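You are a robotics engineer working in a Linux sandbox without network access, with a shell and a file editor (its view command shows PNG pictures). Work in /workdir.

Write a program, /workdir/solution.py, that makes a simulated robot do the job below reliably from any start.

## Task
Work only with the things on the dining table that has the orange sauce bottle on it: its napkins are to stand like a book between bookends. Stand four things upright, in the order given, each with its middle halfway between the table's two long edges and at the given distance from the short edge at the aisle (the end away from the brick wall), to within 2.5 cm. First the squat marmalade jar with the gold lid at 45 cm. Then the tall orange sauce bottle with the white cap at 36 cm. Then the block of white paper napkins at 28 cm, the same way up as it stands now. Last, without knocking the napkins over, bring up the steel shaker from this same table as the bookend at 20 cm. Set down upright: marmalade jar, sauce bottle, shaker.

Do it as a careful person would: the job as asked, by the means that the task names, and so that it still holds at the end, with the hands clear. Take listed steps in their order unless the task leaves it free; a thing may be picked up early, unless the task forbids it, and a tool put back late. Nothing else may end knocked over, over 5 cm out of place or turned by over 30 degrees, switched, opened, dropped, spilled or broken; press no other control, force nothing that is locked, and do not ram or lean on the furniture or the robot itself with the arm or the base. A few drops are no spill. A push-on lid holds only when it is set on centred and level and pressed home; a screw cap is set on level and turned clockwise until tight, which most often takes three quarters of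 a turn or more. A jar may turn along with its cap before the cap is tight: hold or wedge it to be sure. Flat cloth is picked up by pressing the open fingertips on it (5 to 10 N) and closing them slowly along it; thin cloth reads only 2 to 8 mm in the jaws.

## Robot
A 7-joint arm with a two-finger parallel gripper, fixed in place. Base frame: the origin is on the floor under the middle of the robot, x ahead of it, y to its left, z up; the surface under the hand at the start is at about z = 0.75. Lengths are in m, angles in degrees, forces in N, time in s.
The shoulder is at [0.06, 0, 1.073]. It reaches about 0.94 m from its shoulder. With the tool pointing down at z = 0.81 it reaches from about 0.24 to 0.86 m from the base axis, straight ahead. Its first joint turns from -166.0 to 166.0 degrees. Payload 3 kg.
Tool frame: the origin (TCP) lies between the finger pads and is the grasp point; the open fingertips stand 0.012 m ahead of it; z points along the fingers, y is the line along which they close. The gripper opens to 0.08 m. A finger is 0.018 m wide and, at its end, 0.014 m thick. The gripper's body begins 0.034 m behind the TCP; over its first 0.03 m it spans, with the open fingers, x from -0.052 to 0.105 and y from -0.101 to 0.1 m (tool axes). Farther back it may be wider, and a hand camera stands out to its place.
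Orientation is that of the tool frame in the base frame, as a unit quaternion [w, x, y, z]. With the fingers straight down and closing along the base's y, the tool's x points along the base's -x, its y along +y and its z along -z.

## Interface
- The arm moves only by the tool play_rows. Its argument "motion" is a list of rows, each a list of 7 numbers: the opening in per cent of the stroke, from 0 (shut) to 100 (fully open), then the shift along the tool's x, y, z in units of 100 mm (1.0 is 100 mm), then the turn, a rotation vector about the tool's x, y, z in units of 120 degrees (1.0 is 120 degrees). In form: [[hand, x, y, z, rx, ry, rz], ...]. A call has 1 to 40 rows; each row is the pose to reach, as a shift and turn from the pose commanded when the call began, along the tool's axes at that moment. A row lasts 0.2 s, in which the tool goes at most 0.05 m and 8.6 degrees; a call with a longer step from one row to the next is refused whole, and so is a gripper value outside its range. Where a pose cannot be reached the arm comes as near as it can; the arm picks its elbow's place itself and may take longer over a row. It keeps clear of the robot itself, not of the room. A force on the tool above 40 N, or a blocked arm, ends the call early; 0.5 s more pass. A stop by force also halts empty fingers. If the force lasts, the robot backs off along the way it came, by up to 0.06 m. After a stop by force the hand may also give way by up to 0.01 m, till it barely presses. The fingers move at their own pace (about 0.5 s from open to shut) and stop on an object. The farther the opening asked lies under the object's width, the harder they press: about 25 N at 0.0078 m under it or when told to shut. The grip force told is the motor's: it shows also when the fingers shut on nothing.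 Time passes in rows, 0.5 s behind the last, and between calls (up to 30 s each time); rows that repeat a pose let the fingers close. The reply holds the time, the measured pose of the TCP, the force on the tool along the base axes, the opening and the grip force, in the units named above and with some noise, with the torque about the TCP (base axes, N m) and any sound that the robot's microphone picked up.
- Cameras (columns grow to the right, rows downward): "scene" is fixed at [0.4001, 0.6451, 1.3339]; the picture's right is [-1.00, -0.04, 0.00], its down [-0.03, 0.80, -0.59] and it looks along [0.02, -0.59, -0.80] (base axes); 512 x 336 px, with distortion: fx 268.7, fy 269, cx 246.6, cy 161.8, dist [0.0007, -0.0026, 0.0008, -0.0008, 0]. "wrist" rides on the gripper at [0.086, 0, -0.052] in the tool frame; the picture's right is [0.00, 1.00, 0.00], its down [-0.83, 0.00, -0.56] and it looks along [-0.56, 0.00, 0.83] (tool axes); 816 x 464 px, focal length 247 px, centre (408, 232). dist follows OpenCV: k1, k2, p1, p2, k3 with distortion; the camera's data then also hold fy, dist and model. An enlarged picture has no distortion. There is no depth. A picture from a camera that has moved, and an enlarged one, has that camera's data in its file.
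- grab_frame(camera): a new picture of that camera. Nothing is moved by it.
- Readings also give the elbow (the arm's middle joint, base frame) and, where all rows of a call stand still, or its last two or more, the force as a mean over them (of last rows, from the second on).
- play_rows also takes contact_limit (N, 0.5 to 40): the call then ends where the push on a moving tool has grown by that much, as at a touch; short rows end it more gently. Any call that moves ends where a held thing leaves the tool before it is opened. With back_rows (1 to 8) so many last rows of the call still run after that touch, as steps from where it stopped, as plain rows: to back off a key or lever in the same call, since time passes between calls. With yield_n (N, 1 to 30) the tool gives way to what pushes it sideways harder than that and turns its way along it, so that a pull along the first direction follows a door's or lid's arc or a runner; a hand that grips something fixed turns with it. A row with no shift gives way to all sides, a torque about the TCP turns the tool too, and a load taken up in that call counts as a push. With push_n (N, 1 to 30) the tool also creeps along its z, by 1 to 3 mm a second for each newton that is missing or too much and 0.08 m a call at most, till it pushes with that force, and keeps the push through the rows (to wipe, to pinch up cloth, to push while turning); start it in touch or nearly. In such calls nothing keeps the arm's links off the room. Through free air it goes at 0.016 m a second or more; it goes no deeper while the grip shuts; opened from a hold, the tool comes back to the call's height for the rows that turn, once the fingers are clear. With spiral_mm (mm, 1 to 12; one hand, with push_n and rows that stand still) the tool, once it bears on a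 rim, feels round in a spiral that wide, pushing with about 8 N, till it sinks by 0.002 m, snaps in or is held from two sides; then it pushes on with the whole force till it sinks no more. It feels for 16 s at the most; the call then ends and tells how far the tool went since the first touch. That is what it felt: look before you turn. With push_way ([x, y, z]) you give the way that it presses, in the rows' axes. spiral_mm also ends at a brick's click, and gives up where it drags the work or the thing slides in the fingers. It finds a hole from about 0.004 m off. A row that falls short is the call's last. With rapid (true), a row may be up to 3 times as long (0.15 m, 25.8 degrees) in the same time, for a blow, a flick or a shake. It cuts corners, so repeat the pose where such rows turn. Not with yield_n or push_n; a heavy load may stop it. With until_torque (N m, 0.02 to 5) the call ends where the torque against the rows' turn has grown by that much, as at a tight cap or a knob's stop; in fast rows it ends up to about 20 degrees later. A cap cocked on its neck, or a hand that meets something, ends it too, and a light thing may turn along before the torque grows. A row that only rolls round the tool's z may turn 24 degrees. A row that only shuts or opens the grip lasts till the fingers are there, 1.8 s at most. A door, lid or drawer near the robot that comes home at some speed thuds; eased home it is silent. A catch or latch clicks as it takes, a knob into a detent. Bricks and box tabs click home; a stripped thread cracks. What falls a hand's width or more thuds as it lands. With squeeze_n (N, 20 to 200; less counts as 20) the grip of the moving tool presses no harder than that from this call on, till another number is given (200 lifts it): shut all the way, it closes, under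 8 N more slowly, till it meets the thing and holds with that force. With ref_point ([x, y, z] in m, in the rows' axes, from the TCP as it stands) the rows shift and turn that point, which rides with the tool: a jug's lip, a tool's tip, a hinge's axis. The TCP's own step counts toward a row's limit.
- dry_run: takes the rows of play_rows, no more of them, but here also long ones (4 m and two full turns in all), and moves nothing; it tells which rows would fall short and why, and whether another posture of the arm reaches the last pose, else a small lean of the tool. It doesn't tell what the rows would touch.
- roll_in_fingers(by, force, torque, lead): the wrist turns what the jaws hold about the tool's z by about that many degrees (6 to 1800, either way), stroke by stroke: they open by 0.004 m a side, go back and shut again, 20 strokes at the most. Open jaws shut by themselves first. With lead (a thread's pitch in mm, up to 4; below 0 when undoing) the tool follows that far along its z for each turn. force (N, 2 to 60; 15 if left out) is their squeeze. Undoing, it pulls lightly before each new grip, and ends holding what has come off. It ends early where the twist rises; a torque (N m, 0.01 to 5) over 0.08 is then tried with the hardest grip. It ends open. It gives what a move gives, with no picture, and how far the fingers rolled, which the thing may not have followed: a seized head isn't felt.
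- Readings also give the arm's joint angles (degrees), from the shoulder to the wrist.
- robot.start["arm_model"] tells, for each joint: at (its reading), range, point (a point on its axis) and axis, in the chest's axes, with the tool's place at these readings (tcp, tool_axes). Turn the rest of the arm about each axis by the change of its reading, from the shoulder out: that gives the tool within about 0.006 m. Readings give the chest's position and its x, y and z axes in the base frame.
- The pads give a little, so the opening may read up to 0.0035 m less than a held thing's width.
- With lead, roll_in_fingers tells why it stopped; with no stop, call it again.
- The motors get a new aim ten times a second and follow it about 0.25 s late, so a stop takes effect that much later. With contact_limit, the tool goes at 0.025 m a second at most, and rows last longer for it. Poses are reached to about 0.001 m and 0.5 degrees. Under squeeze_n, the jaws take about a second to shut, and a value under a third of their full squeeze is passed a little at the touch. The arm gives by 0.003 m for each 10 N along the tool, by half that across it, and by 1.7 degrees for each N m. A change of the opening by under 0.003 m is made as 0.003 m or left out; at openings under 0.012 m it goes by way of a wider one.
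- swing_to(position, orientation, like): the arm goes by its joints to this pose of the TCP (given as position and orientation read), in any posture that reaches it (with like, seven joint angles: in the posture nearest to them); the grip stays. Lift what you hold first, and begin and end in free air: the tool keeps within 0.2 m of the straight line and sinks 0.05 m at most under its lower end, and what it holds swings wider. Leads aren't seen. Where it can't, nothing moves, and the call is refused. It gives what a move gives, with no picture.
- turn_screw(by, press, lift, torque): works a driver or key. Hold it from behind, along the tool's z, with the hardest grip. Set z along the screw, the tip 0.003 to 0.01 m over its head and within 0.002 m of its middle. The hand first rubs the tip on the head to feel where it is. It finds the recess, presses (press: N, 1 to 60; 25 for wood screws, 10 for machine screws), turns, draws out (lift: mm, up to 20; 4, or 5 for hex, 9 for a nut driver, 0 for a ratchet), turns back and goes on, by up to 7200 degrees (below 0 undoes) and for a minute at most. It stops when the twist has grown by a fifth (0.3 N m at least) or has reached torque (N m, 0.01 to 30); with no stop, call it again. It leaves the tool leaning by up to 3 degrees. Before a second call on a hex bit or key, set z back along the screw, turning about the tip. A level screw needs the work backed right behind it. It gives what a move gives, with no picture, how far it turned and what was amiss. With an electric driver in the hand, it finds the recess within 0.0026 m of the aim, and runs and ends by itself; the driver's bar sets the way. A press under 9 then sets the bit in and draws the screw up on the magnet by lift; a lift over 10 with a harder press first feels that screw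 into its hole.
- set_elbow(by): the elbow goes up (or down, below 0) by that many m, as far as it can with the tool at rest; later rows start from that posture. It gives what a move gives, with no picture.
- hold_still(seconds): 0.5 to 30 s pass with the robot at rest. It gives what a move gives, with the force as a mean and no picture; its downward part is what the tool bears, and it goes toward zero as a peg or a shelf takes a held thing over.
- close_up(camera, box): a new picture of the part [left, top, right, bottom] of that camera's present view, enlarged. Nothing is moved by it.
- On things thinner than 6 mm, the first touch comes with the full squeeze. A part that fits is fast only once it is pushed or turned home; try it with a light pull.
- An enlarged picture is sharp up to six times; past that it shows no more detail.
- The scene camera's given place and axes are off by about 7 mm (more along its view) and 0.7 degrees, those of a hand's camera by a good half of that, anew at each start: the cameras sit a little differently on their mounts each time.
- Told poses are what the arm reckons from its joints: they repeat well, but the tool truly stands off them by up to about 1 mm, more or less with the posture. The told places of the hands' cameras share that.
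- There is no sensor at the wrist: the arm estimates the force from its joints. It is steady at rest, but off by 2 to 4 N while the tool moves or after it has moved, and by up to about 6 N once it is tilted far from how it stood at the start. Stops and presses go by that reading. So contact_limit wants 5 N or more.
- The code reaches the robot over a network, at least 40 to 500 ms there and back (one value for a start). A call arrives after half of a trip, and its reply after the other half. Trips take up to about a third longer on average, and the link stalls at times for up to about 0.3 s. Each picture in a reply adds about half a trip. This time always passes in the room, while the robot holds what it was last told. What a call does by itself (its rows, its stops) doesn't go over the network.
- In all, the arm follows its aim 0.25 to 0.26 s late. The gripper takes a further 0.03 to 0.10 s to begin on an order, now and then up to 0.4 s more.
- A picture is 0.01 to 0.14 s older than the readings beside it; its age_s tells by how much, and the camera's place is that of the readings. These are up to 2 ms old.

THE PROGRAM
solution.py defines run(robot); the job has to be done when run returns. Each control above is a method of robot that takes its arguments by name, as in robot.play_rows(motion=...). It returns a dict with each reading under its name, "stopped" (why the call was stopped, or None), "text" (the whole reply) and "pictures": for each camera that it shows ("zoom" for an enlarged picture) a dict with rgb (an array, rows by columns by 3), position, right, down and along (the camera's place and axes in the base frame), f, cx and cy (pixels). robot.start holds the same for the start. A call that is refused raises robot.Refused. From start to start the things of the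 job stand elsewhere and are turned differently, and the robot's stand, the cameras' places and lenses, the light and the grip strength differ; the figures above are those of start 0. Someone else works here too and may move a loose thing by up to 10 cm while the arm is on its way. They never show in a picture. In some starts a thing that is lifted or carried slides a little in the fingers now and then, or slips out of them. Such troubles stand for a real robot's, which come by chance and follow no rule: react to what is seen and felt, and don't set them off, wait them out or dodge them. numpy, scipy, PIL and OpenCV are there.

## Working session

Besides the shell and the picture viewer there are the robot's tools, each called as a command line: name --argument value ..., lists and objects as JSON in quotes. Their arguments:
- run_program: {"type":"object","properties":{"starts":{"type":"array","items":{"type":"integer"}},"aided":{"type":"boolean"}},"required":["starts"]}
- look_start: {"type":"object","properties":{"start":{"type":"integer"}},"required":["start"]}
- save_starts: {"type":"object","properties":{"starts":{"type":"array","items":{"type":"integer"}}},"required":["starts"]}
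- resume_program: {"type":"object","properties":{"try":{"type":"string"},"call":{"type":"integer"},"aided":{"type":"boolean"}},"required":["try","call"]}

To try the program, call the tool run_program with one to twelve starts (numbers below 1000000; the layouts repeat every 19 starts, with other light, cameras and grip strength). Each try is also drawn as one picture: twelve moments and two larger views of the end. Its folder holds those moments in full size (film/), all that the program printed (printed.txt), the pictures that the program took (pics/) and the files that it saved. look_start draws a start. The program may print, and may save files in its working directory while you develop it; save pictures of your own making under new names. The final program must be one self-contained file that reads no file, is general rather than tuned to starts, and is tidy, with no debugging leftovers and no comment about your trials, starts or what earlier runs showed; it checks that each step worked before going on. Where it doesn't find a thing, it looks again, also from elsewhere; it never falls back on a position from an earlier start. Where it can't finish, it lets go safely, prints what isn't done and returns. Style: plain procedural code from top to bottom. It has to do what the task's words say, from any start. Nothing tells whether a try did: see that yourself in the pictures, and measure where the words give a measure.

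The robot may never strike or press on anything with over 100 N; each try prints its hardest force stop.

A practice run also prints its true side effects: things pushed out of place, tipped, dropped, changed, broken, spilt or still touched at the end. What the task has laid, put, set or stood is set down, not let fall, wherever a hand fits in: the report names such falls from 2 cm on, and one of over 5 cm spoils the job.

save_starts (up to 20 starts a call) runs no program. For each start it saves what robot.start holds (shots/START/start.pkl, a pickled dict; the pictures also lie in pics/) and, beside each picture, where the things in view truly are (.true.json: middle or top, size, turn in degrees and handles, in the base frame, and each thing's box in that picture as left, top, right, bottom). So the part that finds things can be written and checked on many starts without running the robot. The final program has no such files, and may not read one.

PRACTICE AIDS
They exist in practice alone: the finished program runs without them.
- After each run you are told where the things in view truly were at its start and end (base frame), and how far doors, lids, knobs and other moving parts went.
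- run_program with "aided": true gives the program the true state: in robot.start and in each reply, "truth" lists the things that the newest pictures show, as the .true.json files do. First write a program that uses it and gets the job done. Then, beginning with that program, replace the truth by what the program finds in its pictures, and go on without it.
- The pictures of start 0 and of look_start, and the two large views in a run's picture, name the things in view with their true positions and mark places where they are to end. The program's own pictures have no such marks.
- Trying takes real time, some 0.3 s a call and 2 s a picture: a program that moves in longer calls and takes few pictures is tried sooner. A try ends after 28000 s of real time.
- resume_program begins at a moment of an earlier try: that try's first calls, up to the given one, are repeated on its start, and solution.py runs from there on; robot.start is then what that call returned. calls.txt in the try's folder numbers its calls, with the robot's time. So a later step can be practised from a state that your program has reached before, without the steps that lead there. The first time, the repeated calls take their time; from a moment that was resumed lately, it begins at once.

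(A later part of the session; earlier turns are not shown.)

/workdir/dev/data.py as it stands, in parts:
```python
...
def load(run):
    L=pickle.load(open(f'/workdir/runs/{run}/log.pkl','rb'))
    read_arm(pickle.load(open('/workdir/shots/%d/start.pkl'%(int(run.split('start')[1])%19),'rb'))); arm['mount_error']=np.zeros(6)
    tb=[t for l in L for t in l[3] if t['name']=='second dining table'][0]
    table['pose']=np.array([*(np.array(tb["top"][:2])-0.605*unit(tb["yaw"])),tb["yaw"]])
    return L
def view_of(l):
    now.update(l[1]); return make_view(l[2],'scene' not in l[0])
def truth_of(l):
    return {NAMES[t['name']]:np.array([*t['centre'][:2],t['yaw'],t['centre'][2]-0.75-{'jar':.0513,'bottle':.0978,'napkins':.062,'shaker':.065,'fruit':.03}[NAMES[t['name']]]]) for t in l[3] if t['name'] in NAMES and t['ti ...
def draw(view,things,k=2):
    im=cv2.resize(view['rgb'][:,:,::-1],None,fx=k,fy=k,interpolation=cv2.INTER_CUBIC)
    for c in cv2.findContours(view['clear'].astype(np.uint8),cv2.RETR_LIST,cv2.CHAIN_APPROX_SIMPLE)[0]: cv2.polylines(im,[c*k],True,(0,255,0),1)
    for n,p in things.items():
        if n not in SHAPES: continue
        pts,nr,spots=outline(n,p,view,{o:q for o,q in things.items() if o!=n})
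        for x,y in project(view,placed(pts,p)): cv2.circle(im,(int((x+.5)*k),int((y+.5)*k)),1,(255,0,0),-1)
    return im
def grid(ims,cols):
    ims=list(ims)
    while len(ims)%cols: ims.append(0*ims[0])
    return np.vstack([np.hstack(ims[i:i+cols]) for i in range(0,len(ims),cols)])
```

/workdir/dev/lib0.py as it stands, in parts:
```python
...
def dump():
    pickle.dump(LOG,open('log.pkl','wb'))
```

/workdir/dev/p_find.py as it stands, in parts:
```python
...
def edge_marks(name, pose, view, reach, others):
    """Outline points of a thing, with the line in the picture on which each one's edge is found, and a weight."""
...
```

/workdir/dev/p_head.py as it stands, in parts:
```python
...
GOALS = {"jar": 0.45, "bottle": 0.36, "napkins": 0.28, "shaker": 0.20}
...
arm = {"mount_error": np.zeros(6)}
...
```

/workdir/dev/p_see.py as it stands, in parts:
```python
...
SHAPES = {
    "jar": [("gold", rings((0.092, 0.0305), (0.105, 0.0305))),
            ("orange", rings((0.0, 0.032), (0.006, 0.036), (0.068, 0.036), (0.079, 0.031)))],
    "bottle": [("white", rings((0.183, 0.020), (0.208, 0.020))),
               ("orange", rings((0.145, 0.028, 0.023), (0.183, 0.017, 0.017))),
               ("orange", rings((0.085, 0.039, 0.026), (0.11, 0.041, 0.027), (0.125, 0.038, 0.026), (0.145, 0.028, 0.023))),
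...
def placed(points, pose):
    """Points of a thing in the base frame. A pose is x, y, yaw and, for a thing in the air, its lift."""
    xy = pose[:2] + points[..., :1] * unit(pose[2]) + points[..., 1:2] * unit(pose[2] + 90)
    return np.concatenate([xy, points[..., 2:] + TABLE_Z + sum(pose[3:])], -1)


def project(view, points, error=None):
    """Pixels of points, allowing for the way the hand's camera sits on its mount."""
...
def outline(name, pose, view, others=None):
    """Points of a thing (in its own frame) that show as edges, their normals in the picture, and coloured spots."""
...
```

```bash
cd /workdir; cat dev/p_plan.py dev/p_aided.py
```

```text
# ---------------------------------------------------------------- planning

def block(xs, ys, zs, radius):
    return np.array([(x, y, z, radius) for x in xs for y in ys for z in zs])


def hand_balls(opening):
    """Balls (x, y, z, radius in the tool frame) that cover fingers, gripper, camera and flange."""
    sides = np.array([-1, 1])
    lens = arm["camera"]
    return np.vstack([
        block([0], sides * (opening / 2 + 0.005), [0.003], 0.011),
        block([0], sides * (opening / 2 + 0.013), [-0.012, -0.028], 0.014),
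        block([-0.012, 0.012], np.linspace(-0.085, 0.085, 9), [-0.052, -0.082], 0.02),
        block([-0.036], [-0.012, 0.012], [-0.055, -0.085], 0.019),
        block([lens[0] + 0.008], [lens[1]], [lens[2] - 0.012], 0.028),
        block([0.055], [0], [-0.085], 0.02),
        block([0], [0.055], [-0.11], 0.028),
        block([0.04], [-0.04], [-0.14], 0.042),
        block([0], [0], [-0.13, -0.17, -0.21], 0.052)])


def gaps(balls, others):
    """The least distance from each set of balls to the table and to the things that stand on it."""
    height = balls[..., 2] - TABLE_Z
    least = np.full(height.shape, np.inf)
    for name, (x, y, yaw) in others.items():
        offset = balls[..., :2] - (x, y)
        lengthwise, crosswise = np.abs(offset @ unit(yaw)), np.abs(offset @ unit(yaw + 90))
        for half_length, half_width, corner, top in PRISMS[name]:
            a, b = lengthwise - half_length + corner, crosswise - half_width + corner
            beside = np.hypot(np.maximum(a, 0), np.maximum(b, 0)) + np.minimum(np.maximum(a, b), 0) - corner
            over = height - top
            least = np.minimum(least, np.hypot(np.maximum(beside, 0), np.maximum(over, 0))
                               + np.minimum(np.maximum(beside, over), 0))
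    return (least - balls[..., 3]).min(-1)


def hand_gaps(stances, opening, others):
    position, axes = tool_frames(stances)
    balls = np.tile(hand_balls(opening), (len(position), 1, 1))
    balls[..., :3] = position[:, None] + balls[..., :3] @ axes.transpose(0, 2, 1)
    return gaps(balls, others)


def forearm_gaps(joints, others):
    _, _, points, spins = forward(joints)
    elbow, wrist = points[:, 3], points[:, 5]
    centres = [wrist + k * spins[:, 5] for k in (-0.06, 0, 0.06)] + [wrist + k * (elbow - wrist) for k in (0.2, 0.4, 0.6)]
    return gaps(np.concatenate([np.stack(centres, 1), np.full((len(joints), 6, 1), 0.07)], 2), others)


def thing_gaps(name, poses, lift, others):
    """The least distance from a thing at each of these poses (x, y, yaw) to the other things."""
    half_length, half_width, corner, _ = PRISMS[name][0]
    lengthwise = np.linspace(-1, 1, 7)[:, None] * (half_length - max(corner, 0.6 * half_width))
    balls = np.zeros((len(poses), 7, 4)) + (0, 0, TABLE_Z + lift + half_width / 2, half_width)
    balls[..., :2] = poses[:, None, :2] + lengthwise * unit(poses[:, None, 2])
    return gaps(balls, others)


def holding(name, poses, angle, tilt):
    """Stances that hold a thing at these poses, the tool's heading being its yaw plus angle."""
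    hold = HOLDS[name]
    poses = np.atleast_2d(poses)
    heading = poses[:, 2] + angle
    tilt = np.broadcast_to(tilt, heading.shape)
    cos, sin = unit(np.abs(tilt)).T
    height = np.maximum(hold.lowest, hold.top - (0.028 - hold.rim * sin) / cos)
    return np.column_stack([poses[:, :2] - hold.offset * unit(heading), height, heading, tilt])


def release_opening(name):
    return min(STROKE, HOLDS[name].width + 0.026)


def rate(stances, opening, others):
    """A cost for coming straight down to each stance (infinite if that can't be done), and the last joint's angle."""
    joints, reached = postures(stances)
    high_joints, high_reached = postures(np.column_stack([stances[:, :2], np.full(len(stances), TRAVEL_HEIGHT), stances[:, 3:]]))
    gap = np.minimum(hand_gaps(stances, opening, others), forearm_gaps(joints, others))
    cost = (200 * np.maximum(0, 0.035 - gap)) ** 2 + np.maximum(0, np.abs(joints[:, 6] + 45) - 120) / 15
    cost += np.maximum(0, 65 - joints[:, 3]) / 10 + np.abs(joints[:, 2]) / 10 + np.abs(joints[:, 4]) / 60
    fit = reached & high_reached & (np.abs(joints - high_joints).max(1) < 70) & (gap > 0.007)
    return np.where(fit, cost, np.inf), joints[:, 6]


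def plan_carry(name, start, end, angle, tilt, others):
    """The shortest curve with room round it that takes a thing low over the table from start to end, or None."""
    t = np.linspace(0, 1, 30)[:, None]
    bows = [np.zeros(2)] + [length * unit(table["pose"][2] + way) for length in (0.1, 0.22, 0.36) for way in range(0, 360, 45)]
    curves = []
    for out in bows:
        for back in bows:
            poses = start + (end - start) * t * t * (3 - 2 * t)
            poses[:, :2] += 3 * t * (1 - t) * ((1 - t) * out + t * back)
            if inside_table(poses).min() > min(0.06, inside_table(start) - 0.002):
                curves.append(poses)
    scored = []
    for poses in curves:
        length = np.linalg.norm(np.diff(poses[:, :2], axis=0), axis=1)
        gap = thing_gaps(name, poses, CARRY, others)
        scored.append((length.sum() + 4000 * length @ np.maximum(0, 0.04 - gap[1:]) ** 2, length, gap, poses))
    best, best_cost = None, np.inf
    for cost, length, gap, poses in sorted(scored, key=lambda entry: entry[0]):
        if cost >= best_cost:
            break
        stances = raised(holding(name, poses, angle, tilt), CARRY)
        gap = np.minimum(gap, hand_gaps(stances, HOLDS[name].width, others))
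        cost = length.sum() + 4000 * length @ np.maximum(0, 0.04 - gap[1:]) ** 2
        if cost < best_cost and gap.min() > min(0.012, gap[0] - 0.001, gap[-1] - 0.001):
            joints, reached = postures(stances)
            if reached.all() and np.abs(np.diff(joints, axis=0)).max() < 30 and forearm_gaps(joints, others).min() > 0.004:
                best, best_cost = stances, cost
    return best


def others_than(name, things=places):
    return {other: pose for other, pose in things.items() if other != name}


def plan_move(name, target):
    """Choose how to hold a thing and how it is turned at the target. Returns angle, tilt and the end pose."""
    start, others = places[name], others_than(name)
    square = wrap(table["pose"][2] + 90 - start[2], 180)
    if name == "napkins":
        angles, turns = (0, 180), (square, square - 180, square + 180)
    elif name == "bottle":
        angles, turns = range(0, 360, 15), (square, square - 180, square + 180)
    else:
        angles, turns = range(0, 360, 15), range(-90, 91, 15)
    angle, tilt, turn = np.array([(a, b, c) for a in angles for b in HOLDS[name].tilts for c in turns], float).T
    ends = np.column_stack([np.tile(target, (len(turn), 1)), start[2] + turn])
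    pick_cost, pick_joint = rate(holding(name, np.tile(start, (len(turn), 1)), angle, tilt), STROKE, others)
    put_cost, put_joint = rate(holding(name, ends, angle, tilt), release_opening(name), others)
    cost = pick_cost + put_cost + np.abs(turn) / 45 + np.abs(tilt) / 20 + (tilt < 0)
    if name == "bottle":
        cost += np.abs(wrap(angle - 90, 180)) / 15
    cost[np.abs(put_joint - pick_joint + turn) > 120] = np.inf
    for i in np.argsort(cost)[:12]:
        if np.isfinite(cost[i]) and plan_carry(name, start, ends[i], angle[i], tilt[i], others) is not None:
            return angle[i], tilt[i], ends[i]
    return None


import pickle, time
LOG=[]; OUT=[]; STATE={}
NAMES={"orange marmalade jar":"jar","burger sauce bottle":"bottle","paper napkins":"napkins","oregano shaker":"shaker","fruit box":"fruit"}
def say(*a): OUT.append(' '.join(str(x) for x in a))
def st(): return {k:now[k] for k in ("position","orientation","grip_width","time")}
def see(robot,tag,camera="wrist"):
    r=robot.grab_frame(camera=camera)
    LOG.append((tag,st(),r["pictures"][camera],r["truth"]))
    use(r["truth"],tag)
def use(truth,tag=''):
    for t in truth:
        if t["name"] in NAMES:
            n=NAMES[t["name"]]; p=np.array([*t["centre"][:2],t["yaw"]])
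            if n in places and np.linalg.norm(p[:2]-places[n][:2])>0.004 and n!=STATE.get('held'): say('   MOVED',tag,n,places[n],'->',p,'tilt',t['tilt'])
            places[n]=p; STATE[n]=t
        if t["name"]=="second dining table":
            table["pose"]=np.array([*(np.array(t["top"][:2])-0.605*unit(t["yaw"])),t["yaw"]])
def tell(tag,name):
    use(now['truth'],tag); t=STATE[name]; s=stance_now()
    say('  %-6s t=%.0f h=%.3f'%(tag,now['time'],s[2]),'F',now['contact_force'],'w',now['grip_width'],now['grip_force'],'| off',(1000*(np.array(t['centre'][:2])-s[:2])).round(),'foot %.0f'%(1000*(t['foot_top_z'][0]-.75)),'tilt',t['tilt'],(now['stopped'] or '')[15:50])
def has(name): return now['grip_force']>5 and abs(now['grip_width']-HOLDS[name].width)<0.005
def move(robot,name,target):
    for attempt in range(5):
        if np.linalg.norm(places[name][:2]-target)<0.008 or STATE[name]['tilt']>20: return True
        plan=plan_move(name,target); say(name,np.round(table_coordinates(places[name]),3),plan and (float(plan[0]),float(plan[1])))
        if plan is None: return False
        angle,tilt,end=plan; first=places[name].copy()
        travel(robot,holding(name,places[name],angle,tilt)[0]); see(robot,name+' above')
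        if np.linalg.norm(places[name][:2]-first[:2])>0.01: continue
        glide(robot,raised(holding(name,places[name],angle,tilt)[0],HOVER)); see(robot,name+' hover')
        if np.linalg.norm(places[name][:2]-first[:2])>0.01: continue
        grasp=holding(name,places[name],angle,tilt)[0]
        path=plan_carry(name,places[name],end,angle,tilt,others_than(name))
        stop=glide(robot,grasp,0.025,contact_limit=7); see(robot,name+' around')
        if stop or np.linalg.norm(places[name][:2]-first[:2])>0.01: tell('down',name); rise(robot); see(robot,'again'); continue
        set_fingers(robot,HOLDS[name].width-0.008); tell('shut',name); STATE['held']=name
        stop=glide(robot,path[0],0.025); see(robot,name+' lifted'); tell('lift',name)
        rows=eased(path,0.025); arrived=False
        for part in np.array_split(rows,int(np.ceil(len(rows)/16))):
            if not has(name) or STATE[name]['foot_top_z'][0]<0.768: break
            stop=follow(robot,part,contact_limit=7); see(robot,name+' carried')
            if stop or not has(name) or STATE[name]['foot_top_z'][0]<0.777: tell('carry',name)
        else: arrived=True
        if has(name):
            s=stance_now(); s[2]=grasp[2]-0.004; glide(robot,s,0.012,contact_limit=6); tell('put',name)
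        else:
            glide(robot,raised(stance_now(),0.02),0.05)
        set_fingers(robot,release_opening(name))
        glide(robot,raised(stance_now(),HOVER),0.06); set_fingers(robot,STROKE); see(robot,name+' left'); tell('left',name); STATE['held']=None; rise(robot); see(robot,name+' risen')
    return True
def run(robot):
    np.set_printoptions(suppress=True,linewidth=200)
    read_arm(robot.start); use(robot.start["truth"])
    for c in ("scene","wrist"): LOG.append(("start "+c,st(),robot.start["pictures"][c],robot.start["truth"]))
    s=stance_now(); glide(robot,np.array([s[0],s[1],0.42,s[3],15])); see(robot,'raised')
    yaw=table["pose"][2]
    for u,v,hd in ((0.2,0,180),(0.28,-0.12,270),(0.28,0.12,90)):
        travel(robot,np.array([*on_table(u,v),0.40,yaw+hd,25])); see(robot,'survey')
    for name,dist in GOALS.items():
        if not move(robot,name,on_table(dist-0.012,0)):
            move(robot,'bottle',on_table(0.12,-0.25)); move(robot,name,on_table(dist-0.012,0))
    travel(robot,np.array([*on_table(0.2,0),0.40,yaw+180,25])); see(robot,'end'); see(robot,'end scene','scene')
    pickle.dump(LOG,open('log.pkl','wb')); open('out.txt','w').write('\n'.join(OUT)+'\n')
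```

```bash
cd /workdir; cat dev/p_see.py dev/p_find.py dev/data.py /tmp/t1.py
```

```text
# ---------------------------------------------------------------- seeing

def rings(*levels):
    """Corners of a convex part made of level ellipses, each given as height, half length and half width."""
    circle = unit(np.arange(0, 360, 12))
    return np.vstack([np.column_stack([circle * (level[1], level[-1]), np.full(len(circle), level[0])]) for level in levels])


def slab(half_length, half_width, *heights):
    return np.array([(x * half_length, y * half_width, z) for z in heights for x, y in ((-1, -1), (1, -1), (1, 1), (-1, 1))])


def fallen(parts, middle, radius):
    """The parts of a thing that lies on its side, its top pointing along its yaw."""
    return [(colour, corners[:, [2, 0, 1]] + (-middle, 0, radius)) for colour, corners in parts]


SHAPES = {
    "jar": [("gold", rings((0.092, 0.0305), (0.105, 0.0305))),
            ("orange", rings((0.0, 0.032), (0.006, 0.036), (0.068, 0.036), (0.079, 0.031)))],
    "bottle": [("white", rings((0.183, 0.020), (0.208, 0.020))),
               ("orange", rings((0.145, 0.028, 0.023), (0.183, 0.017, 0.017))),
               ("orange", rings((0.085, 0.039, 0.026), (0.11, 0.041, 0.027), (0.125, 0.038, 0.026), (0.145, 0.028, 0.023))),
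               ("orange", rings((0.0, 0.035, 0.022), (0.012, 0.040, 0.026), (0.085, 0.038, 0.026)))],
    "napkins": [("white", slab(0.0735, 0.0185, 0.124)), ("grey", slab(0.0735, 0.0185, 0.0, 0.124))],
    "shaker": [("black", rings((0.105, 0.0325), (0.120, 0.032), (0.127, 0.02), (0.130, 0.004))),
               ("grey", rings((0.0, 0.035), (0.02, 0.037), (0.09, 0.026), (0.105, 0.026)))],
}
SHAPES["fallen bottle"] = fallen(SHAPES["bottle"], 0.098, 0.026)
SHAPES["fallen shaker"] = fallen(SHAPES["shaker"], 0.065, 0.035)
SHAPES["fallen jar"] = fallen(SHAPES["jar"], 0.052, 0.036)


def placed(points, pose):
    """Points of a thing in the base frame. A pose is x, y, yaw and, for a thing in the air, its lift."""
    xy = pose[:2] + points[..., :1] * unit(pose[2]) + points[..., 1:2] * unit(pose[2] + 90)
    return np.concatenate([xy, points[..., 2:] + TABLE_Z + sum(pose[3:])], -1)


def project(view, points, error=None):
    """Pixels of points, allowing for the way the hand's camera sits on its mount."""
    local = (points - view["position"]) @ np.array([view["right"], view["down"], view["along"]]).T
    if view["on_hand"]:
        error = arm["mount_error"] if error is None else error
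        local = local @ Rotation.from_rotvec(error[3:]).as_matrix().T + error[:3]
    return view["f"] * local[..., :2] / np.maximum(local[..., 2:], 1e-3) + (view["cx"] - 0.5, view["cy"] - 0.5)


def sample(image, pixels):
    """An image's values at these pixels, zero outside it."""
    flat = np.asarray(pixels, np.float32).reshape(-1, 2)
    padded = np.zeros((len(flat) // 1024 + 1, 1024, 2), np.float32)
    padded.reshape(-1, 2)[:len(flat)] = np.clip(flat, -9, 9999)
    values = cv2.remap(image, padded, None, cv2.INTER_LINEAR)
    return values.reshape(-1, *image.shape[2:])[:len(flat)].reshape(pixels.shape[:-1] + image.shape[2:])


def ramp(values, low, high):
    return np.clip((values - low) / (high - low), 0, 1)


def make_view(picture, on_hand):
    """A picture with the part that the gripper hides, its colours against the cloth's, and its edges."""
    view = dict(picture, on_hand=on_hand)
    clear = np.zeros(picture["rgb"].shape[:2], np.uint8)
    clear[3:-3, 3:-3] = 1
    if on_hand:
        position, axes = tool_now()
        inner = now["grip_width"] / 2
        tip = [(0.012, inner, inner + 0.013), (-0.009, inner, inner + 0.016)]
        root = [(-0.008, inner + 0.005, inner + 0.016), (-0.036, inner + 0.008, inner + 0.028)]
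        solids = [[(x, side * y, z) for x in (-0.010, 0.010) for z, *ys in part for y in ys] for side in (-1, 1) for part in (tip, root)]
        solids.append([(x, y, z) for x in (-0.02, 0.02) for y in (-0.1, 0.1) for z in (-0.035, -0.06)])
        for solid in solids:
            hull = cv2.convexHull(project(view, position + np.array(solid) @ axes.T).astype(np.int32))
            cv2.fillConvexPoly(clear, hull, 0)
        clear = cv2.erode(clear, np.ones((11, 11), np.uint8))
    view["clear"] = clear.astype(np.float32)
    tones = np.log(cv2.GaussianBlur(picture["rgb"].astype(np.float32), (0, 0), 0.7) + 15)
    if "pose" in table:
        spots = on_table(*np.meshgrid(np.linspace(0.03, 0.8, 60), np.linspace(-0.32, 0.32, 50))).reshape(-1, 2)
        pixels = project(view, np.column_stack([spots, np.full(len(spots), TABLE_Z)]))
        tones -= np.median(sample(tones, pixels)[sample(view["clear"], pixels) > 0.99], axis=0)
    view["tones"] = tones
    across, down = cv2.Sobel(tones, -1, 1, 0, scale=1 / 8), cv2.Sobel(tones, -1, 0, 1, scale=1 / 8)
    xx, yy, xy = (cv2.GaussianBlur(product.mean(2), (0, 0), 0.8) for product in (across ** 2, down ** 2, across * down))
    view["edges"] = [np.maximum(0, cos * (xx - yy) + 2 * sin * xy) * view["clear"] / (xx + yy + 0.009 ** 2)
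                     for cos, sin in unit(np.arange(8) * 45).tolist()]
    view["spread"] = {}
    red, green, blue = tones.transpose(2, 0, 1)
    warm, hue = red - blue, (red - green) / np.maximum(red - blue, 0.05)
    pale = ramp(np.ptp(tones, axis=2), 0.45, 0.25)
    colours = {"orange": ramp(warm, 0.45, 0.75) * ramp(hue, 0.3, 0.42),
               "gold": ramp(warm, 0.3, 0.6) * ramp(hue, 0.45, 0.33),
               "black": ramp(red, -0.5, -0.95) * ramp(warm, 0.6, 0.35),
               "white": pale * ramp(green, -0.75, -0.45),
               "grey": pale * ramp(green, -1.2, -0.8)}
    view["colours"] = {name: (amount * view["clear"]).astype(np.float32) for name, amount in colours.items()}
    return view


def look(robot):
    return make_view(robot.grab_frame(camera="wrist")["pictures"]["wrist"], True)


def silhouettes(name, pose, view):
    """For each part of a thing: its colour, the corners on its outline, their pixels, its distance."""
    found = []
    for colour, corners in SHAPES[name]:
        points = placed(corners, pose)
        pixels = project(view, points)
        order = cv2.convexHull(pixels.astype(np.float32), returnPoints=False)[:, 0]
        found.append((colour, corners[order], pixels[order], np.linalg.norm(points.mean(0) - view["position"])))
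    return found


def covered(pixels, hull, margin):
    sides = np.roll(hull, -1, 0) - hull
    outward = sides[:, ::-1] * (1, -1) / (np.linalg.norm(sides, axis=1, keepdims=True) + 1e-9)
    return ((pixels @ outward.T - (hull * outward).sum(1)).max(1) < margin) & (len(hull) > 2)


def outline(name, pose, view, others=None):
    """Points of a thing (in its own frame) that show as edges, their normals in the picture, and coloured spots."""
    parts = silhouettes(name, pose, view)
    screens = [part for other, place in (others or {}).items() if other in SHAPES for part in silhouettes(other, place, view)]
    points, normals, spots = [], [], []
    for index, (colour, corners, hull, distance) in enumerate(parts):
        sides = np.roll(hull, -1, 0) - hull
        ends = np.cumsum(np.linalg.norm(np.roll(corners, -1, 0) - corners, axis=1))
        marks = np.interp((np.arange(40) + 0.5) / 40 * ends[-1], [0, *ends], np.arange(len(ends) + 1))
        side = marks.astype(int) % len(ends)
        rim = corners[side] + (np.roll(corners, -1, 0) - corners)[side] * (marks - side)[:, None]
        inner = rim[::2] * 0.7 + corners.mean(0) * 0.3
        rim_pixels, inner_pixels = project(view, placed(rim, pose)), project(view, placed(inner, pose))
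        shown, inner_shown = np.ones(len(rim), bool), np.ones(len(inner), bool)
        for k, (other_colour, _, other_hull, other_distance) in enumerate(parts + screens):
            if k != index and (other_distance < distance or k < len(parts) and other_colour == colour):
                shown &= ~covered(rim_pixels, other_hull, 1.0)
                inner_shown &= ~covered(inner_pixels, other_hull, 0.0) | (other_colour == colour and k < len(parts))
        points.append(rim[shown])
        normals.append((sides[side, ::-1] * (1, -1) / (np.linalg.norm(sides[side], axis=1, keepdims=True) + 1e-9))[shown])
        spots.append((colour, inner[inner_shown]))
    return np.vstack(points), np.vstack(normals), spots


def spread_edges(view, radius):
    """For each of eight directions, the strongest edge within so many pixels."""
    if radius not in view["spread"]:
        disc = cv2.getStructuringElement(cv2.MORPH_ELLIPSE, (2 * radius + 1,) * 2)
        view["spread"][radius] = np.array([cv2.dilate(edges, disc) * view["clear"] for edges in view["edges"]])
    return view["spread"][radius]


def match(name, pose, views, shifts=np.zeros((1, 3)), slack=0.001, others=None):
    """How well the views show a thing's edges and colours (0 to 1) at a pose, for each shift of that pose."""
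    edge, edge_count, colour, colour_count = np.zeros((4, len(shifts)))
    for view in views:
        points, normals, spots = outline(name, pose, view, others)
        rows, columns = view["clear"].shape
        distance = np.linalg.norm(placed(SHAPES[name][0][1].mean(0), pose) - view["position"])
        edges = spread_edges(view, min(12, int(slack * view["f"] / distance + 1)))
        x, y = np.moveaxis(np.clip(project(view, placed(points, pose) + shifts[:, None]) + 0.5, 0, (columns - 1, rows - 1)).astype(int), -1, 0)
        direction = np.round(np.arctan2(normals[:, 1], normals[:, 0]) * 8 / np.pi).astype(int) % 8
        edge += edges[direction, y, x].sum(1)
        edge_count += view["clear"][y, x].sum(1)
        for shade, inner in spots:
            pixels = project(view, placed(inner, pose) + shifts[:, None])
            colour += sample(view["colours"][shade], pixels).sum(1)
            colour_count += sample(view["clear"], pixels).sum(1)
    return edge / np.maximum(edge_count, 30) * ramp(colour / np.maximum(colour_count, 10), 0.15, 0.7)


def table_outline(pose):
    """Points on the aisle edge and the long edges in the table's frame, and the way out across each."""
    along, across = np.linspace(0.03, 0.8, 60), np.linspace(-0.31, 0.31, 60)
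    points = [(0, v, 0) for v in across] + [(u, side * TABLE_WIDTH / 2, 0) for side in (-1, 1) for u in along]
    return np.array(points), np.repeat([(-1.0, 0, 0), (0, -1, 0), (0, 1, 0)], 60, axis=0)


def edge_marks(name, pose, view, reach, others):
    """Outline points of a thing, with the line in the picture on which each one's edge is found, and a weight."""
    if name == "table":
        points, outward = table_outline(pose)
        sides = project(view, placed(points + 0.002 * outward[:, [1, 0, 2]] * (-1, 1, 0), pose)) - project(view, placed(points, pose))
        normals = sides[:, ::-1] * (1, -1) / np.linalg.norm(sides, axis=1, keepdims=True)
    else:
        points, normals, _ = outline(name, pose, view, others)
    pixels = project(view, placed(points, pose))
    scale = view["f"] / np.linalg.norm(placed(points, pose) - view["position"], axis=1)
    steps = np.linspace(-1, 1, 41) * (2 + reach * scale[:, None])
    line = pixels[:, None] + steps[..., None] * normals[:, None]
    jump = sum(sample(view["tones"], line + normals[:, None] + k * normals[:, None, ::-1] * (1, -1))
               - sample(view["tones"], line - normals[:, None] + k * normals[:, None, ::-1] * (1, -1)) for k in (-1, 0, 1))
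    jump = np.linalg.norm(jump, axis=2) / 3
    peak = (jump >= np.roll(jump, 1, 1)) & (jump >= np.roll(jump, -1, 1))
    peak[:, [0, -1]] = False
    best = np.argmax(peak * np.sqrt(jump) * np.exp(-np.linspace(-1, 1, 41) ** 2), axis=1)
    each = np.arange(len(points))
    weight = peak[each, best] * ramp(jump[each, best], 0.02, 0.12) * (sample(view["clear"], line).min(1) > 0.99)
    keep = weight > 0
    weight /= np.hypot(0.5, 0.0006 * scale)
    return points[keep], normals[keep], (line[each, best] * normals).sum(1)[keep], weight[keep]


def refine(poses, views, reaches=(0.006, 0.003, 0.002), calibrate=False, others=None):
    """Fit the things' outlines to the edges in the views; with calibrate also the hand camera's error."""
    names = list(poses)
    for reach in reaches:
        marks = [(name, view, *edge_marks(name, poses[name], view, reach, {**others_than(name, others or {}), **others_than(name, poses)}))
                 for name in names for view in views]

        def unpack(change):
            moved = {name: poses[name] + np.resize([*change[3 * i:3 * i + 3] * (0.001, 0.001, 1), 0], len(poses[name])) for i, name in enumerate(names)}
            return moved, arm["mount_error"] + (0.001 * change[-6:] if calibrate else 0)

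        def misfit(change):
            moved, error = unpack(change)
            return np.concatenate([weight * ((project(view, placed(points, moved[name]), error) * normals).sum(1) - found)
                                   for name, view, points, normals, found, weight in marks]
                                  + [0.02 * change, error / np.repeat([0.002, 0.004], 3)])

        change = least_squares(misfit, np.zeros(3 * len(names) + 6 * calibrate), loss="cauchy", max_nfev=12).x
        moved, arm["mount_error"] = unpack(change)
        poses = {name: np.array([*pose[:2], poses[name][2], *pose[3:]]) if name in ROUND else pose for name, pose in moved.items()}
    return poses


def search(name, views, centres, yaws, span, step, others=None):
    """The best match for a thing within a span round any of the centres. Returns its pose and how well it matches."""
    ticks = np.arange(-span, span + step / 2, step)
    shifts = np.array([(x, y, 0) for x in ticks for y in ticks])
    candidates = []
    for centre in centres:
        for yaw in yaws:
            pose = np.array([*centre, yaw])
            scores = match(name, pose, views, shifts, 0.7 * step) * (inside_table(centre + shifts[:, :2]) > 0.01)
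            candidates.append((scores.max(), pose + shifts[scores.argmax()]))
    fits = [refine({name: pose}, views, others=others)[name] for _, pose in sorted(candidates, key=lambda entry: -entry[0])[:4]]
    scores = [match(name, pose, views, others=others)[0] for pose in fits]
    return fits[np.argmax(scores)], max(scores)


def search_near(name, views, pose, span=0.024, others=None):
    yaws = [pose[2]] if name in ROUND else pose[2] + np.array([-7, 0, 7])
    return search(name, views, [pose[:2]], yaws, span, 0.003, others)


def search_table(name, views, others=None):
    centres = on_table(*np.meshgrid(np.arange(0.08, 0.75, 0.15), np.arange(-0.3, 0.31, 0.15))).reshape(-1, 2)
    yaws = {"bottle": np.arange(0, 180, 45), "napkins": np.arange(0, 180, 7.5)}.get(name, [0] if name in ROUND else np.arange(0, 360, 12))
    return search(name, views, centres, table["pose"][2] + np.array(yaws), 0.075, 0.0075, others)


def find_table(views):
    """Place a pale rectangle of the table's size, with something orange on it, in the views. Returns its match."""
    cell = 0.01
    ticks = np.arange(-1.8, 1.8, cell)
    length, width = round(TABLE_LENGTH / cell), round(TABLE_WIDTH / cell)
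    best = (-np.inf,)
    for yaw in np.arange(-90, 90, 1.5):
        points = placed(np.dstack([*np.meshgrid(ticks + 0.6, ticks), np.zeros((len(ticks),) * 2)]), np.array([0, 0, yaw]))
        rising, orange, brick = np.zeros((2,) + points.shape[:2], np.float32), 0, 0
        for view in views:
            pixels = project(view, points)
            seen, tones = sample(view["clear"], pixels), sample(view["tones"], pixels)
            pale = tones.min(2) - np.ptp(tones, axis=2)
            for axis in (0, 1):
                step = np.clip(np.roll(pale, -1, axis) - np.roll(pale, 1, axis), -0.3, 0.3)
                rising[axis] += step * np.roll(seen, -1, axis) * np.roll(seen, 1, axis)
            orange = orange + sample(view["colours"]["orange"], pixels)
            brick = brick + seen * (tones[..., 0] - tones[..., 1] > 0.25)
        long_edges, short_edges = cv2.blur(rising[0], (length, 1)) * length, cv2.blur(rising[1], (1, width)) * width
        score = (np.roll(long_edges, width // 2, 0) - np.roll(long_edges, -(width // 2), 0)
                 + np.roll(short_edges, length // 2, 1) - np.roll(short_edges, -(length // 2), 1))
        score *= cv2.blur(orange, (length, width)) * length * width > 20
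        row, column = np.unravel_index(score.argmax(), score.shape)
        if score[row, column] > best[0]:
            ends = cv2.blur(brick.astype(np.float32), (21, width))[row, np.clip([column - length // 2 - 12, column + length // 2 + 12], 0, len(ticks) - 1)]
            best = (score[row, column], points[row, column, :2], yaw, ends)
    score, middle, yaw, (brick_before, brick_behind) = best
    if brick_before - brick_behind - 0.1 * np.sign(middle @ unit(yaw)) > 0:
        yaw += 180
    table["pose"] = np.array([*(middle - TABLE_LENGTH / 2 * unit(yaw)), yaw])
    return score

import pickle,glob,json,time,sys,os
src=''.join(open('/workdir/dev/'+f).read() for f in ('p_head.py','p_arm.py','p_plan.py','p_see.py','p_find.py') if os.path.exists('/workdir/dev/'+f))
exec(src)
np.set_printoptions(suppress=True,precision=4,linewidth=200)
NAMES={"orange marmalade jar":"jar","burger sauce bottle":"bottle","paper napkins":"napkins","oregano shaker":"shaker","fruit box":"fruit"}
def load(run):
    L=pickle.load(open(f'/workdir/runs/{run}/log.pkl','rb'))
    read_arm(pickle.load(open('/workdir/shots/%d/start.pkl'%(int(run.split('start')[1])%19),'rb'))); arm['mount_error']=np.zeros(6)
    tb=[t for l in L for t in l[3] if t['name']=='second dining table'][0]
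    table['pose']=np.array([*(np.array(tb["top"][:2])-0.605*unit(tb["yaw"])),tb["yaw"]])
    return L
def view_of(l):
    now.update(l[1]); return make_view(l[2],'scene' not in l[0])
def truth_of(l):
    return {NAMES[t['name']]:np.array([*t['centre'][:2],t['yaw'],t['centre'][2]-0.75-{'jar':.0513,'bottle':.0978,'napkins':.062,'shaker':.065,'fruit':.03}[NAMES[t['name']]]]) for t in l[3] if t['name'] in NAMES and t['tilt']<4}
def draw(view,things,k=2):
    im=cv2.resize(view['rgb'][:,:,::-1],None,fx=k,fy=k,interpolation=cv2.INTER_CUBIC)
    for c in cv2.findContours(view['clear'].astype(np.uint8),cv2.RETR_LIST,cv2.CHAIN_APPROX_SIMPLE)[0]: cv2.polylines(im,[c*k],True,(0,255,0),1)
    for n,p in things.items():
        if n not in SHAPES: continue
        pts,nr,spots=outline(n,p,view,{o:q for o,q in things.items() if o!=n})
        for x,y in project(view,placed(pts,p)): cv2.circle(im,(int((x+.5)*k),int((y+.5)*k)),1,(255,0,0),-1)
    return im
def grid(ims,cols):
    ims=list(ims)
    while len(ims)%cols: ims.append(0*ims[0])
    return np.vstack([np.hstack(ims[i:i+cols]) for i in range(0,len(ims),cols)])
exec(open('/workdir/dev/data.py').read())
for run in sys.argv[1:]:
    L=load(run); true_table=table.pop('pose'); T={}
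    for l in L[:6]: T.update(truth_of(l))
    t=time.time(); sc=find_table([view_of(l) for l in L[:3]]); 
    def terr():
        d=table['pose']-true_table; return np.array([1000*d[:2]@unit(true_table[2]),1000*d[:2]@unit(true_table[2]+90),d[2]]).round(1)
    print(run,'table',round(sc),terr(),'%.1fs'%(time.time()-t),end=' ')
    views=[view_of(l) for l in L[3:6]]
    table['pose']=refine({'table':table['pose']},views,(0.03,0.015,0.008))['table']; print(terr(),end=' ')
    P={};S={}; t=time.time()
    for n in GOALS: P[n],S[n]=search_table(n,views)
    print('%.1fs'%(time.time()-t))
    def errs(): return ' '.join('%s %s %.2f'%(n[0],np.r_[1000*(P[n]-T[n][:3])[:2],0 if n in ROUND else wrap(P[n][2]-T[n][2],180)].round(1),match(n,P[n],views,others=others_than(n,P))[0]) for n in P)
    print('   ',errs())
    P=refine(P,views,(0.006,0.004,0.003,0.002),calibrate=True)
    table['pose']=refine({'table':table['pose']},views,(0.008,0.008))['table']
    print('   ',errs(),'\n   ',(1000*arm['mount_error']).round(1),terr())
```

```bash
cd /workdir; cat > /tmp/t2.py <<'EOF'
exec(open('/workdir/dev/data.py').read())
# true mount error: things fixed at truth, all wrist views
ERR={}
for run in sys.argv[1:]:
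    L=load(run)
    items=[(view_of(l),truth_of(l),l[0]) for l in L[3:] if 'scene' not in l[0] and any(k in l[0] for k in ('survey','above','hover','risen','left','end'))]
    for reach in (0.006,0.004,0.003,0.002):
        marks=[]
        for v,T,tag in items:
            for n in GOALS:
                if n in T and abs(T[n][3])<0.004:
                    marks.append((n,v,T[n][:3],*edge_marks(n,T[n][:3],v,reach,{o:q[:3] for o,q in T.items() if o!=n})))
        def mis(e): return np.concatenate([w*((project(v,placed(p,pose),e*0.001)*nr).sum(1)-f) for n,v,pose,p,nr,f,w in marks])
        r=least_squares(mis,arm['mount_error']*1000,loss='cauchy'); arm['mount_error']=r.x*0.001
    print(run,len(items),r.x.round(1),'median res',np.median(abs(r.fun)).round(2))
    ERR[run]=arm['mount_error'].copy()
pickle.dump(ERR,open('/tmp/err.pkl','wb'))
EOF
python /tmp/t2.py 005_start0 005_start1 005_start5 006_start0 006_start2 006_start5 006_start6 006_start10 006_start16
```

```text
005_start0 24 [-2.3  1.7 -2.7  1.8  1.6  1.2] median res 1.08
005_start1 28 [-1.3 -3.2  2.1 -5.9 -1.9  0.1] median res 1.24
005_start5 44 [ 1.5  4.6  0.9 -3.3 -3.5  9.6] median res 0.98
006_start0 20 [-1.7  0.3 -2.6 -1.8  1.6  0.3] median res 1.05
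006_start2 20 [ 1.7  0.2  5.5 -3.4 -0.3 -3.4] median res 1.03
006_start5 24 [ 1.4  4.2  1.3 -4.  -2.8  9.5] median res 1.01
006_start6 42 [-0.4 -1.4  5.6  1.7 -3.3 -4.4] median res 1.07
006_start10 24 [-0.5  1.3  4.5 -6.3 -0.9  1.9] median res 1.04
006_start16 24 [-0.1 -0.6  1.6 -8.7  0.9  3.7] median res 1.02
```

```bash
cd /workdir; cat > /tmp/t3.py <<'EOF'
exec(open('/workdir/dev/data.py').read())
ERR=pickle.load(open('/tmp/err.pkl','rb'))
run=sys.argv[1]; L=load(run); arm['mount_error']=ERR[run]
ims=[]
for l in L:
    if l[0].split()[-1] in sys.argv[2].split(','):
        T={n:(p if abs(p[3])>0.004 else p[:3]) for n,p in truth_of(l).items()}
        im=draw(view_of(l),T,2)[:, 300:-300]
        ims.append(im)
cv2.imwrite('/tmp/v.png',grid(ims[:4],2))
EOF
python /tmp/t3.py 006_start0 hover
```

```text
(no output)
```

View /tmp/v.png

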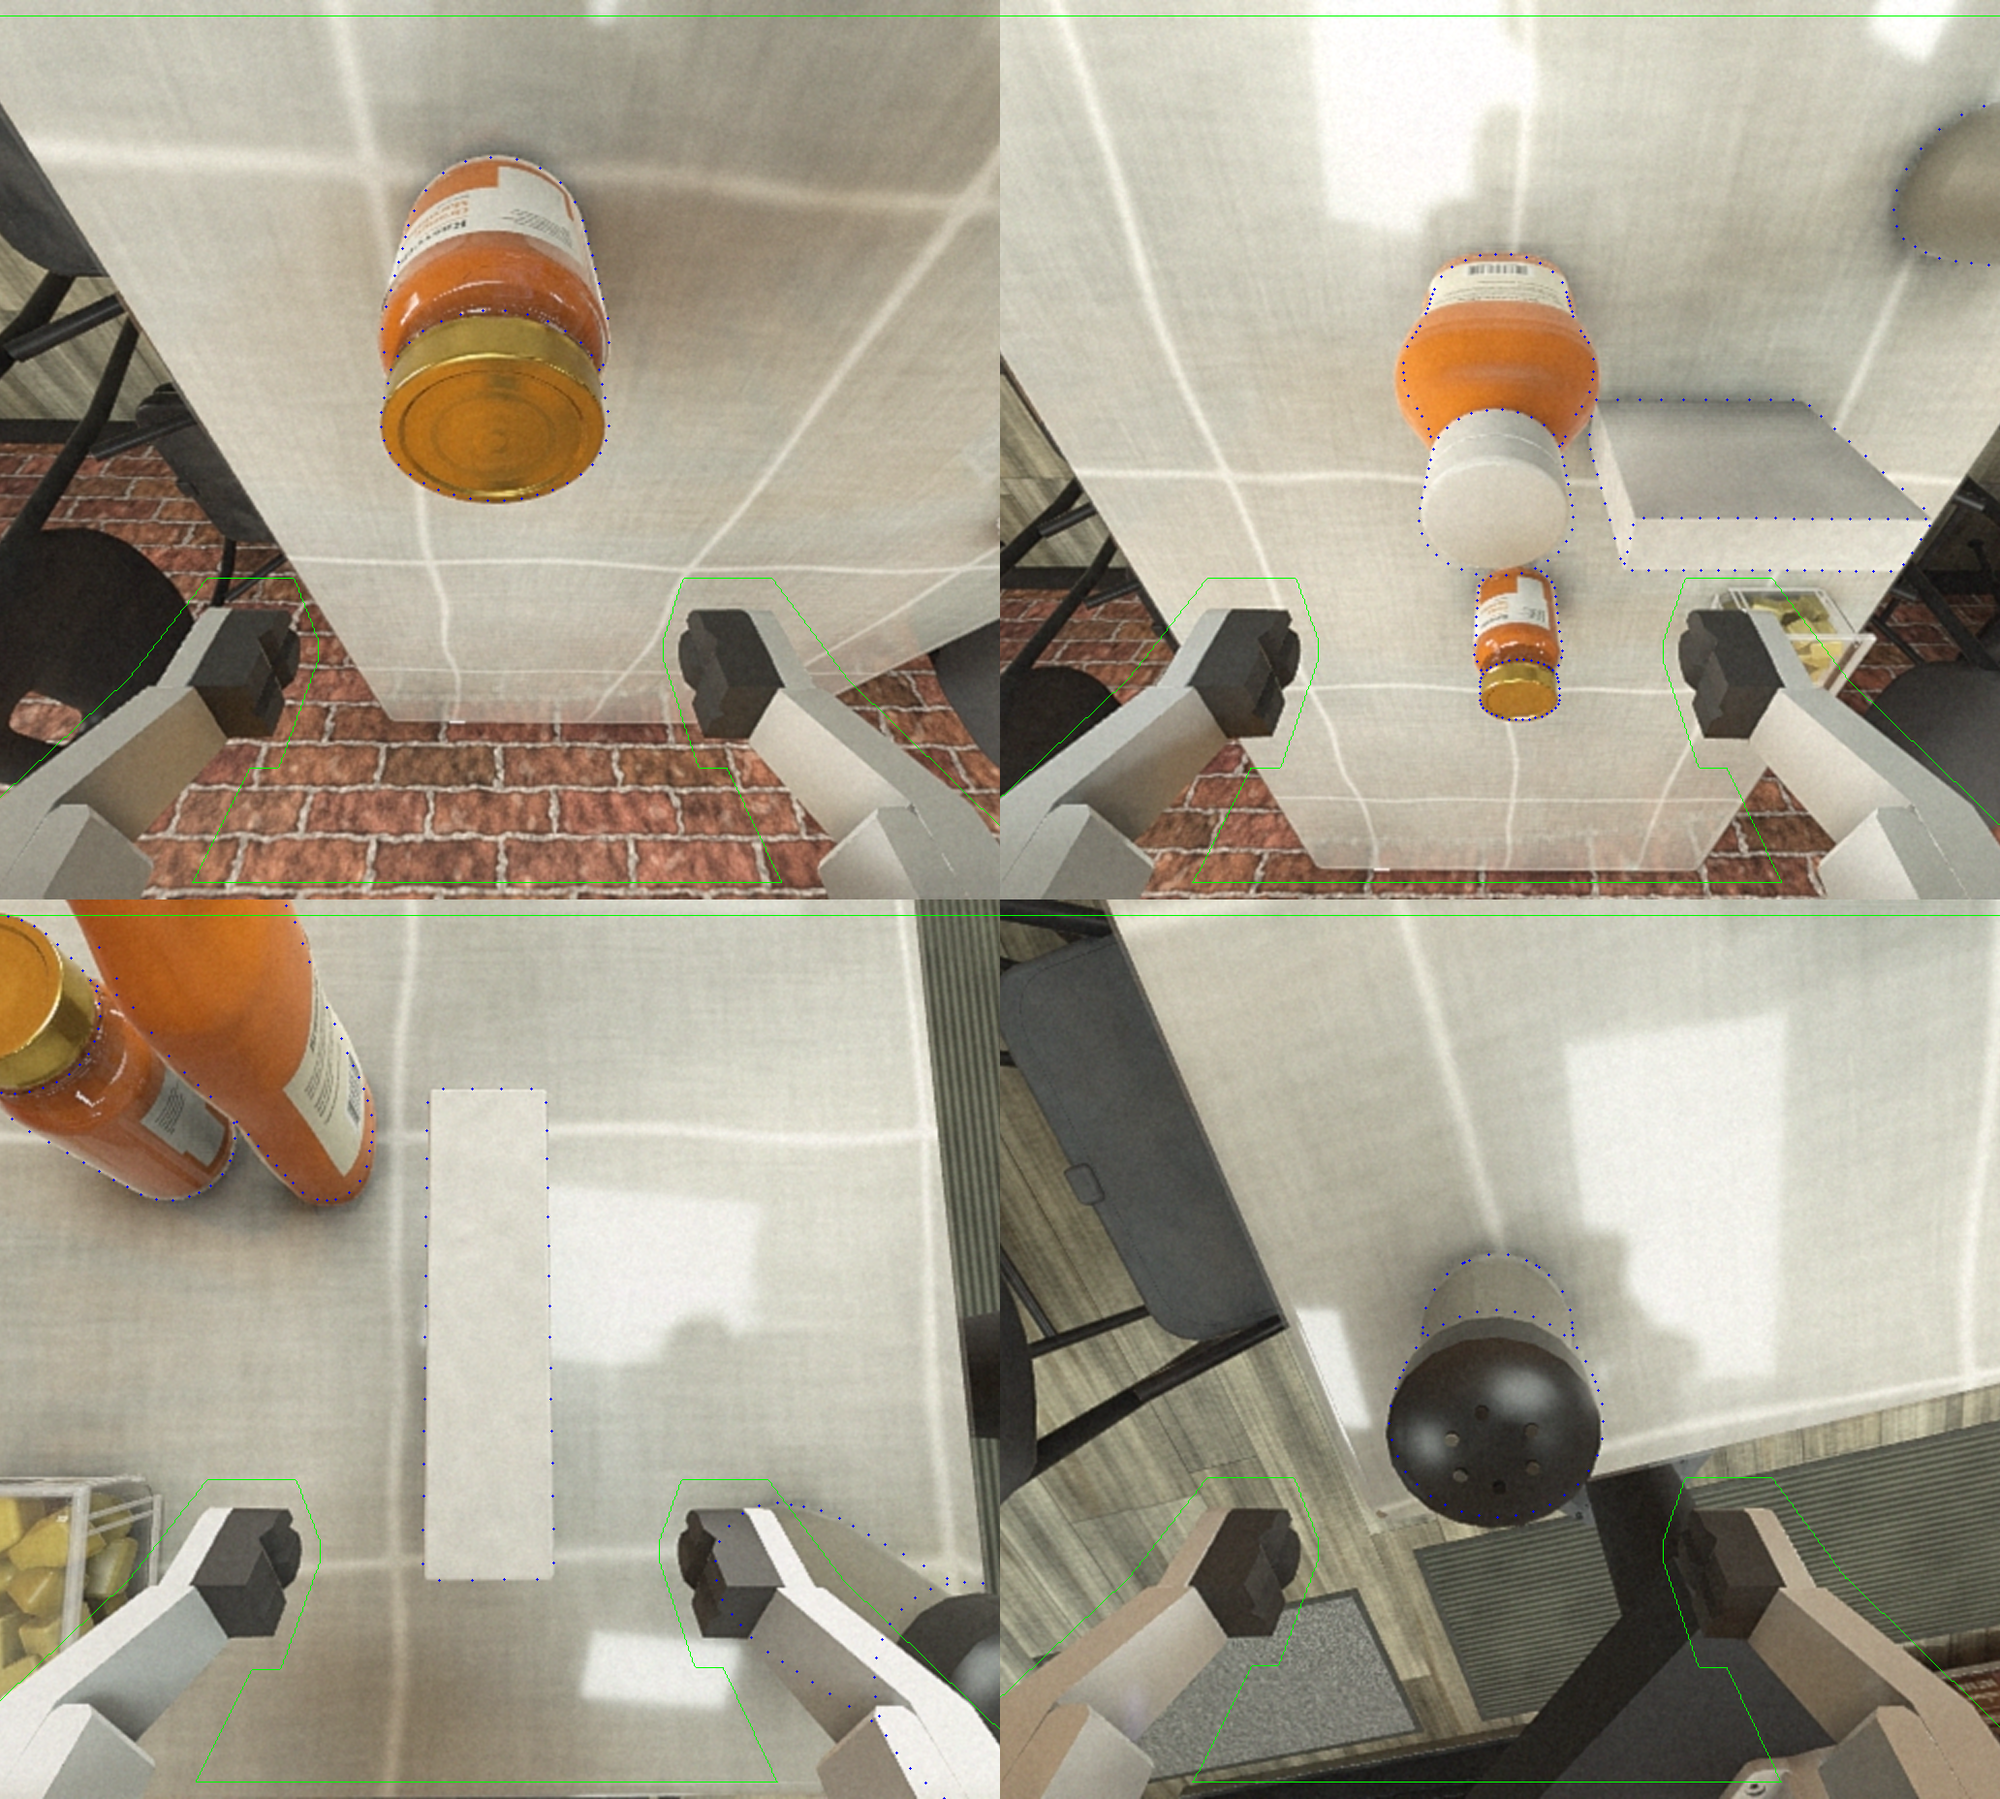

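```bash
cd /workdir; cat > /tmp/t4.py <<'EOF'
exec(open('/workdir/dev/data.py').read())
ERR=pickle.load(open('/tmp/err.pkl','rb'))
# crops of side-ish views for shape study
ims=[]
for run in ('006_start0','006_start10','006_start6'):
    L=load(run); arm['mount_error']=ERR[run]
    for l in L:
        if l[0] in sys.argv[2].split(','):
            T={n:(p if abs(p[3])>0.004 else p[:3]) for n,p in truth_of(l).items()}
            n=sys.argv[1]
            if n not in T: continue
            v=view_of(l); px=project(v,placed(np.vstack([c for _,c in SHAPES[n]]),T[n]))
            lo,hi=px.min(0)-8,px.max(0)+8
            if lo.min()<0 or hi[0]>815 or hi[1]>463: continue
            c=(lo+hi)/2; r=max(hi-lo)/2; k=240/r
            M=np.array([[k,0,240-k*c[0]],[0,k,240-k*c[1]]])
            im=cv2.warpAffine(v['rgb'][:,:,::-1].copy(),M,(480,480),flags=cv2.INTER_CUBIC)
            pts,nr,spots=outline(n,T[n],v)
            for x,y in project(v,placed(pts,T[n]))@M[:,:2].T+M[:,2]: cv2.circle(im,(int(x),int(y)),1,(255,255,0),-1)
            cv2.putText(im,l[0],(5,15),0,0.5,(0,0,255)); ims.append(im)
cv2.imwrite('/tmp/v.png',grid(ims[:8],4))
EOF
python /tmp/t4.py shaker "shaker around,napkins above,napkins left,shaker left"
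```

```text
(no output)
```

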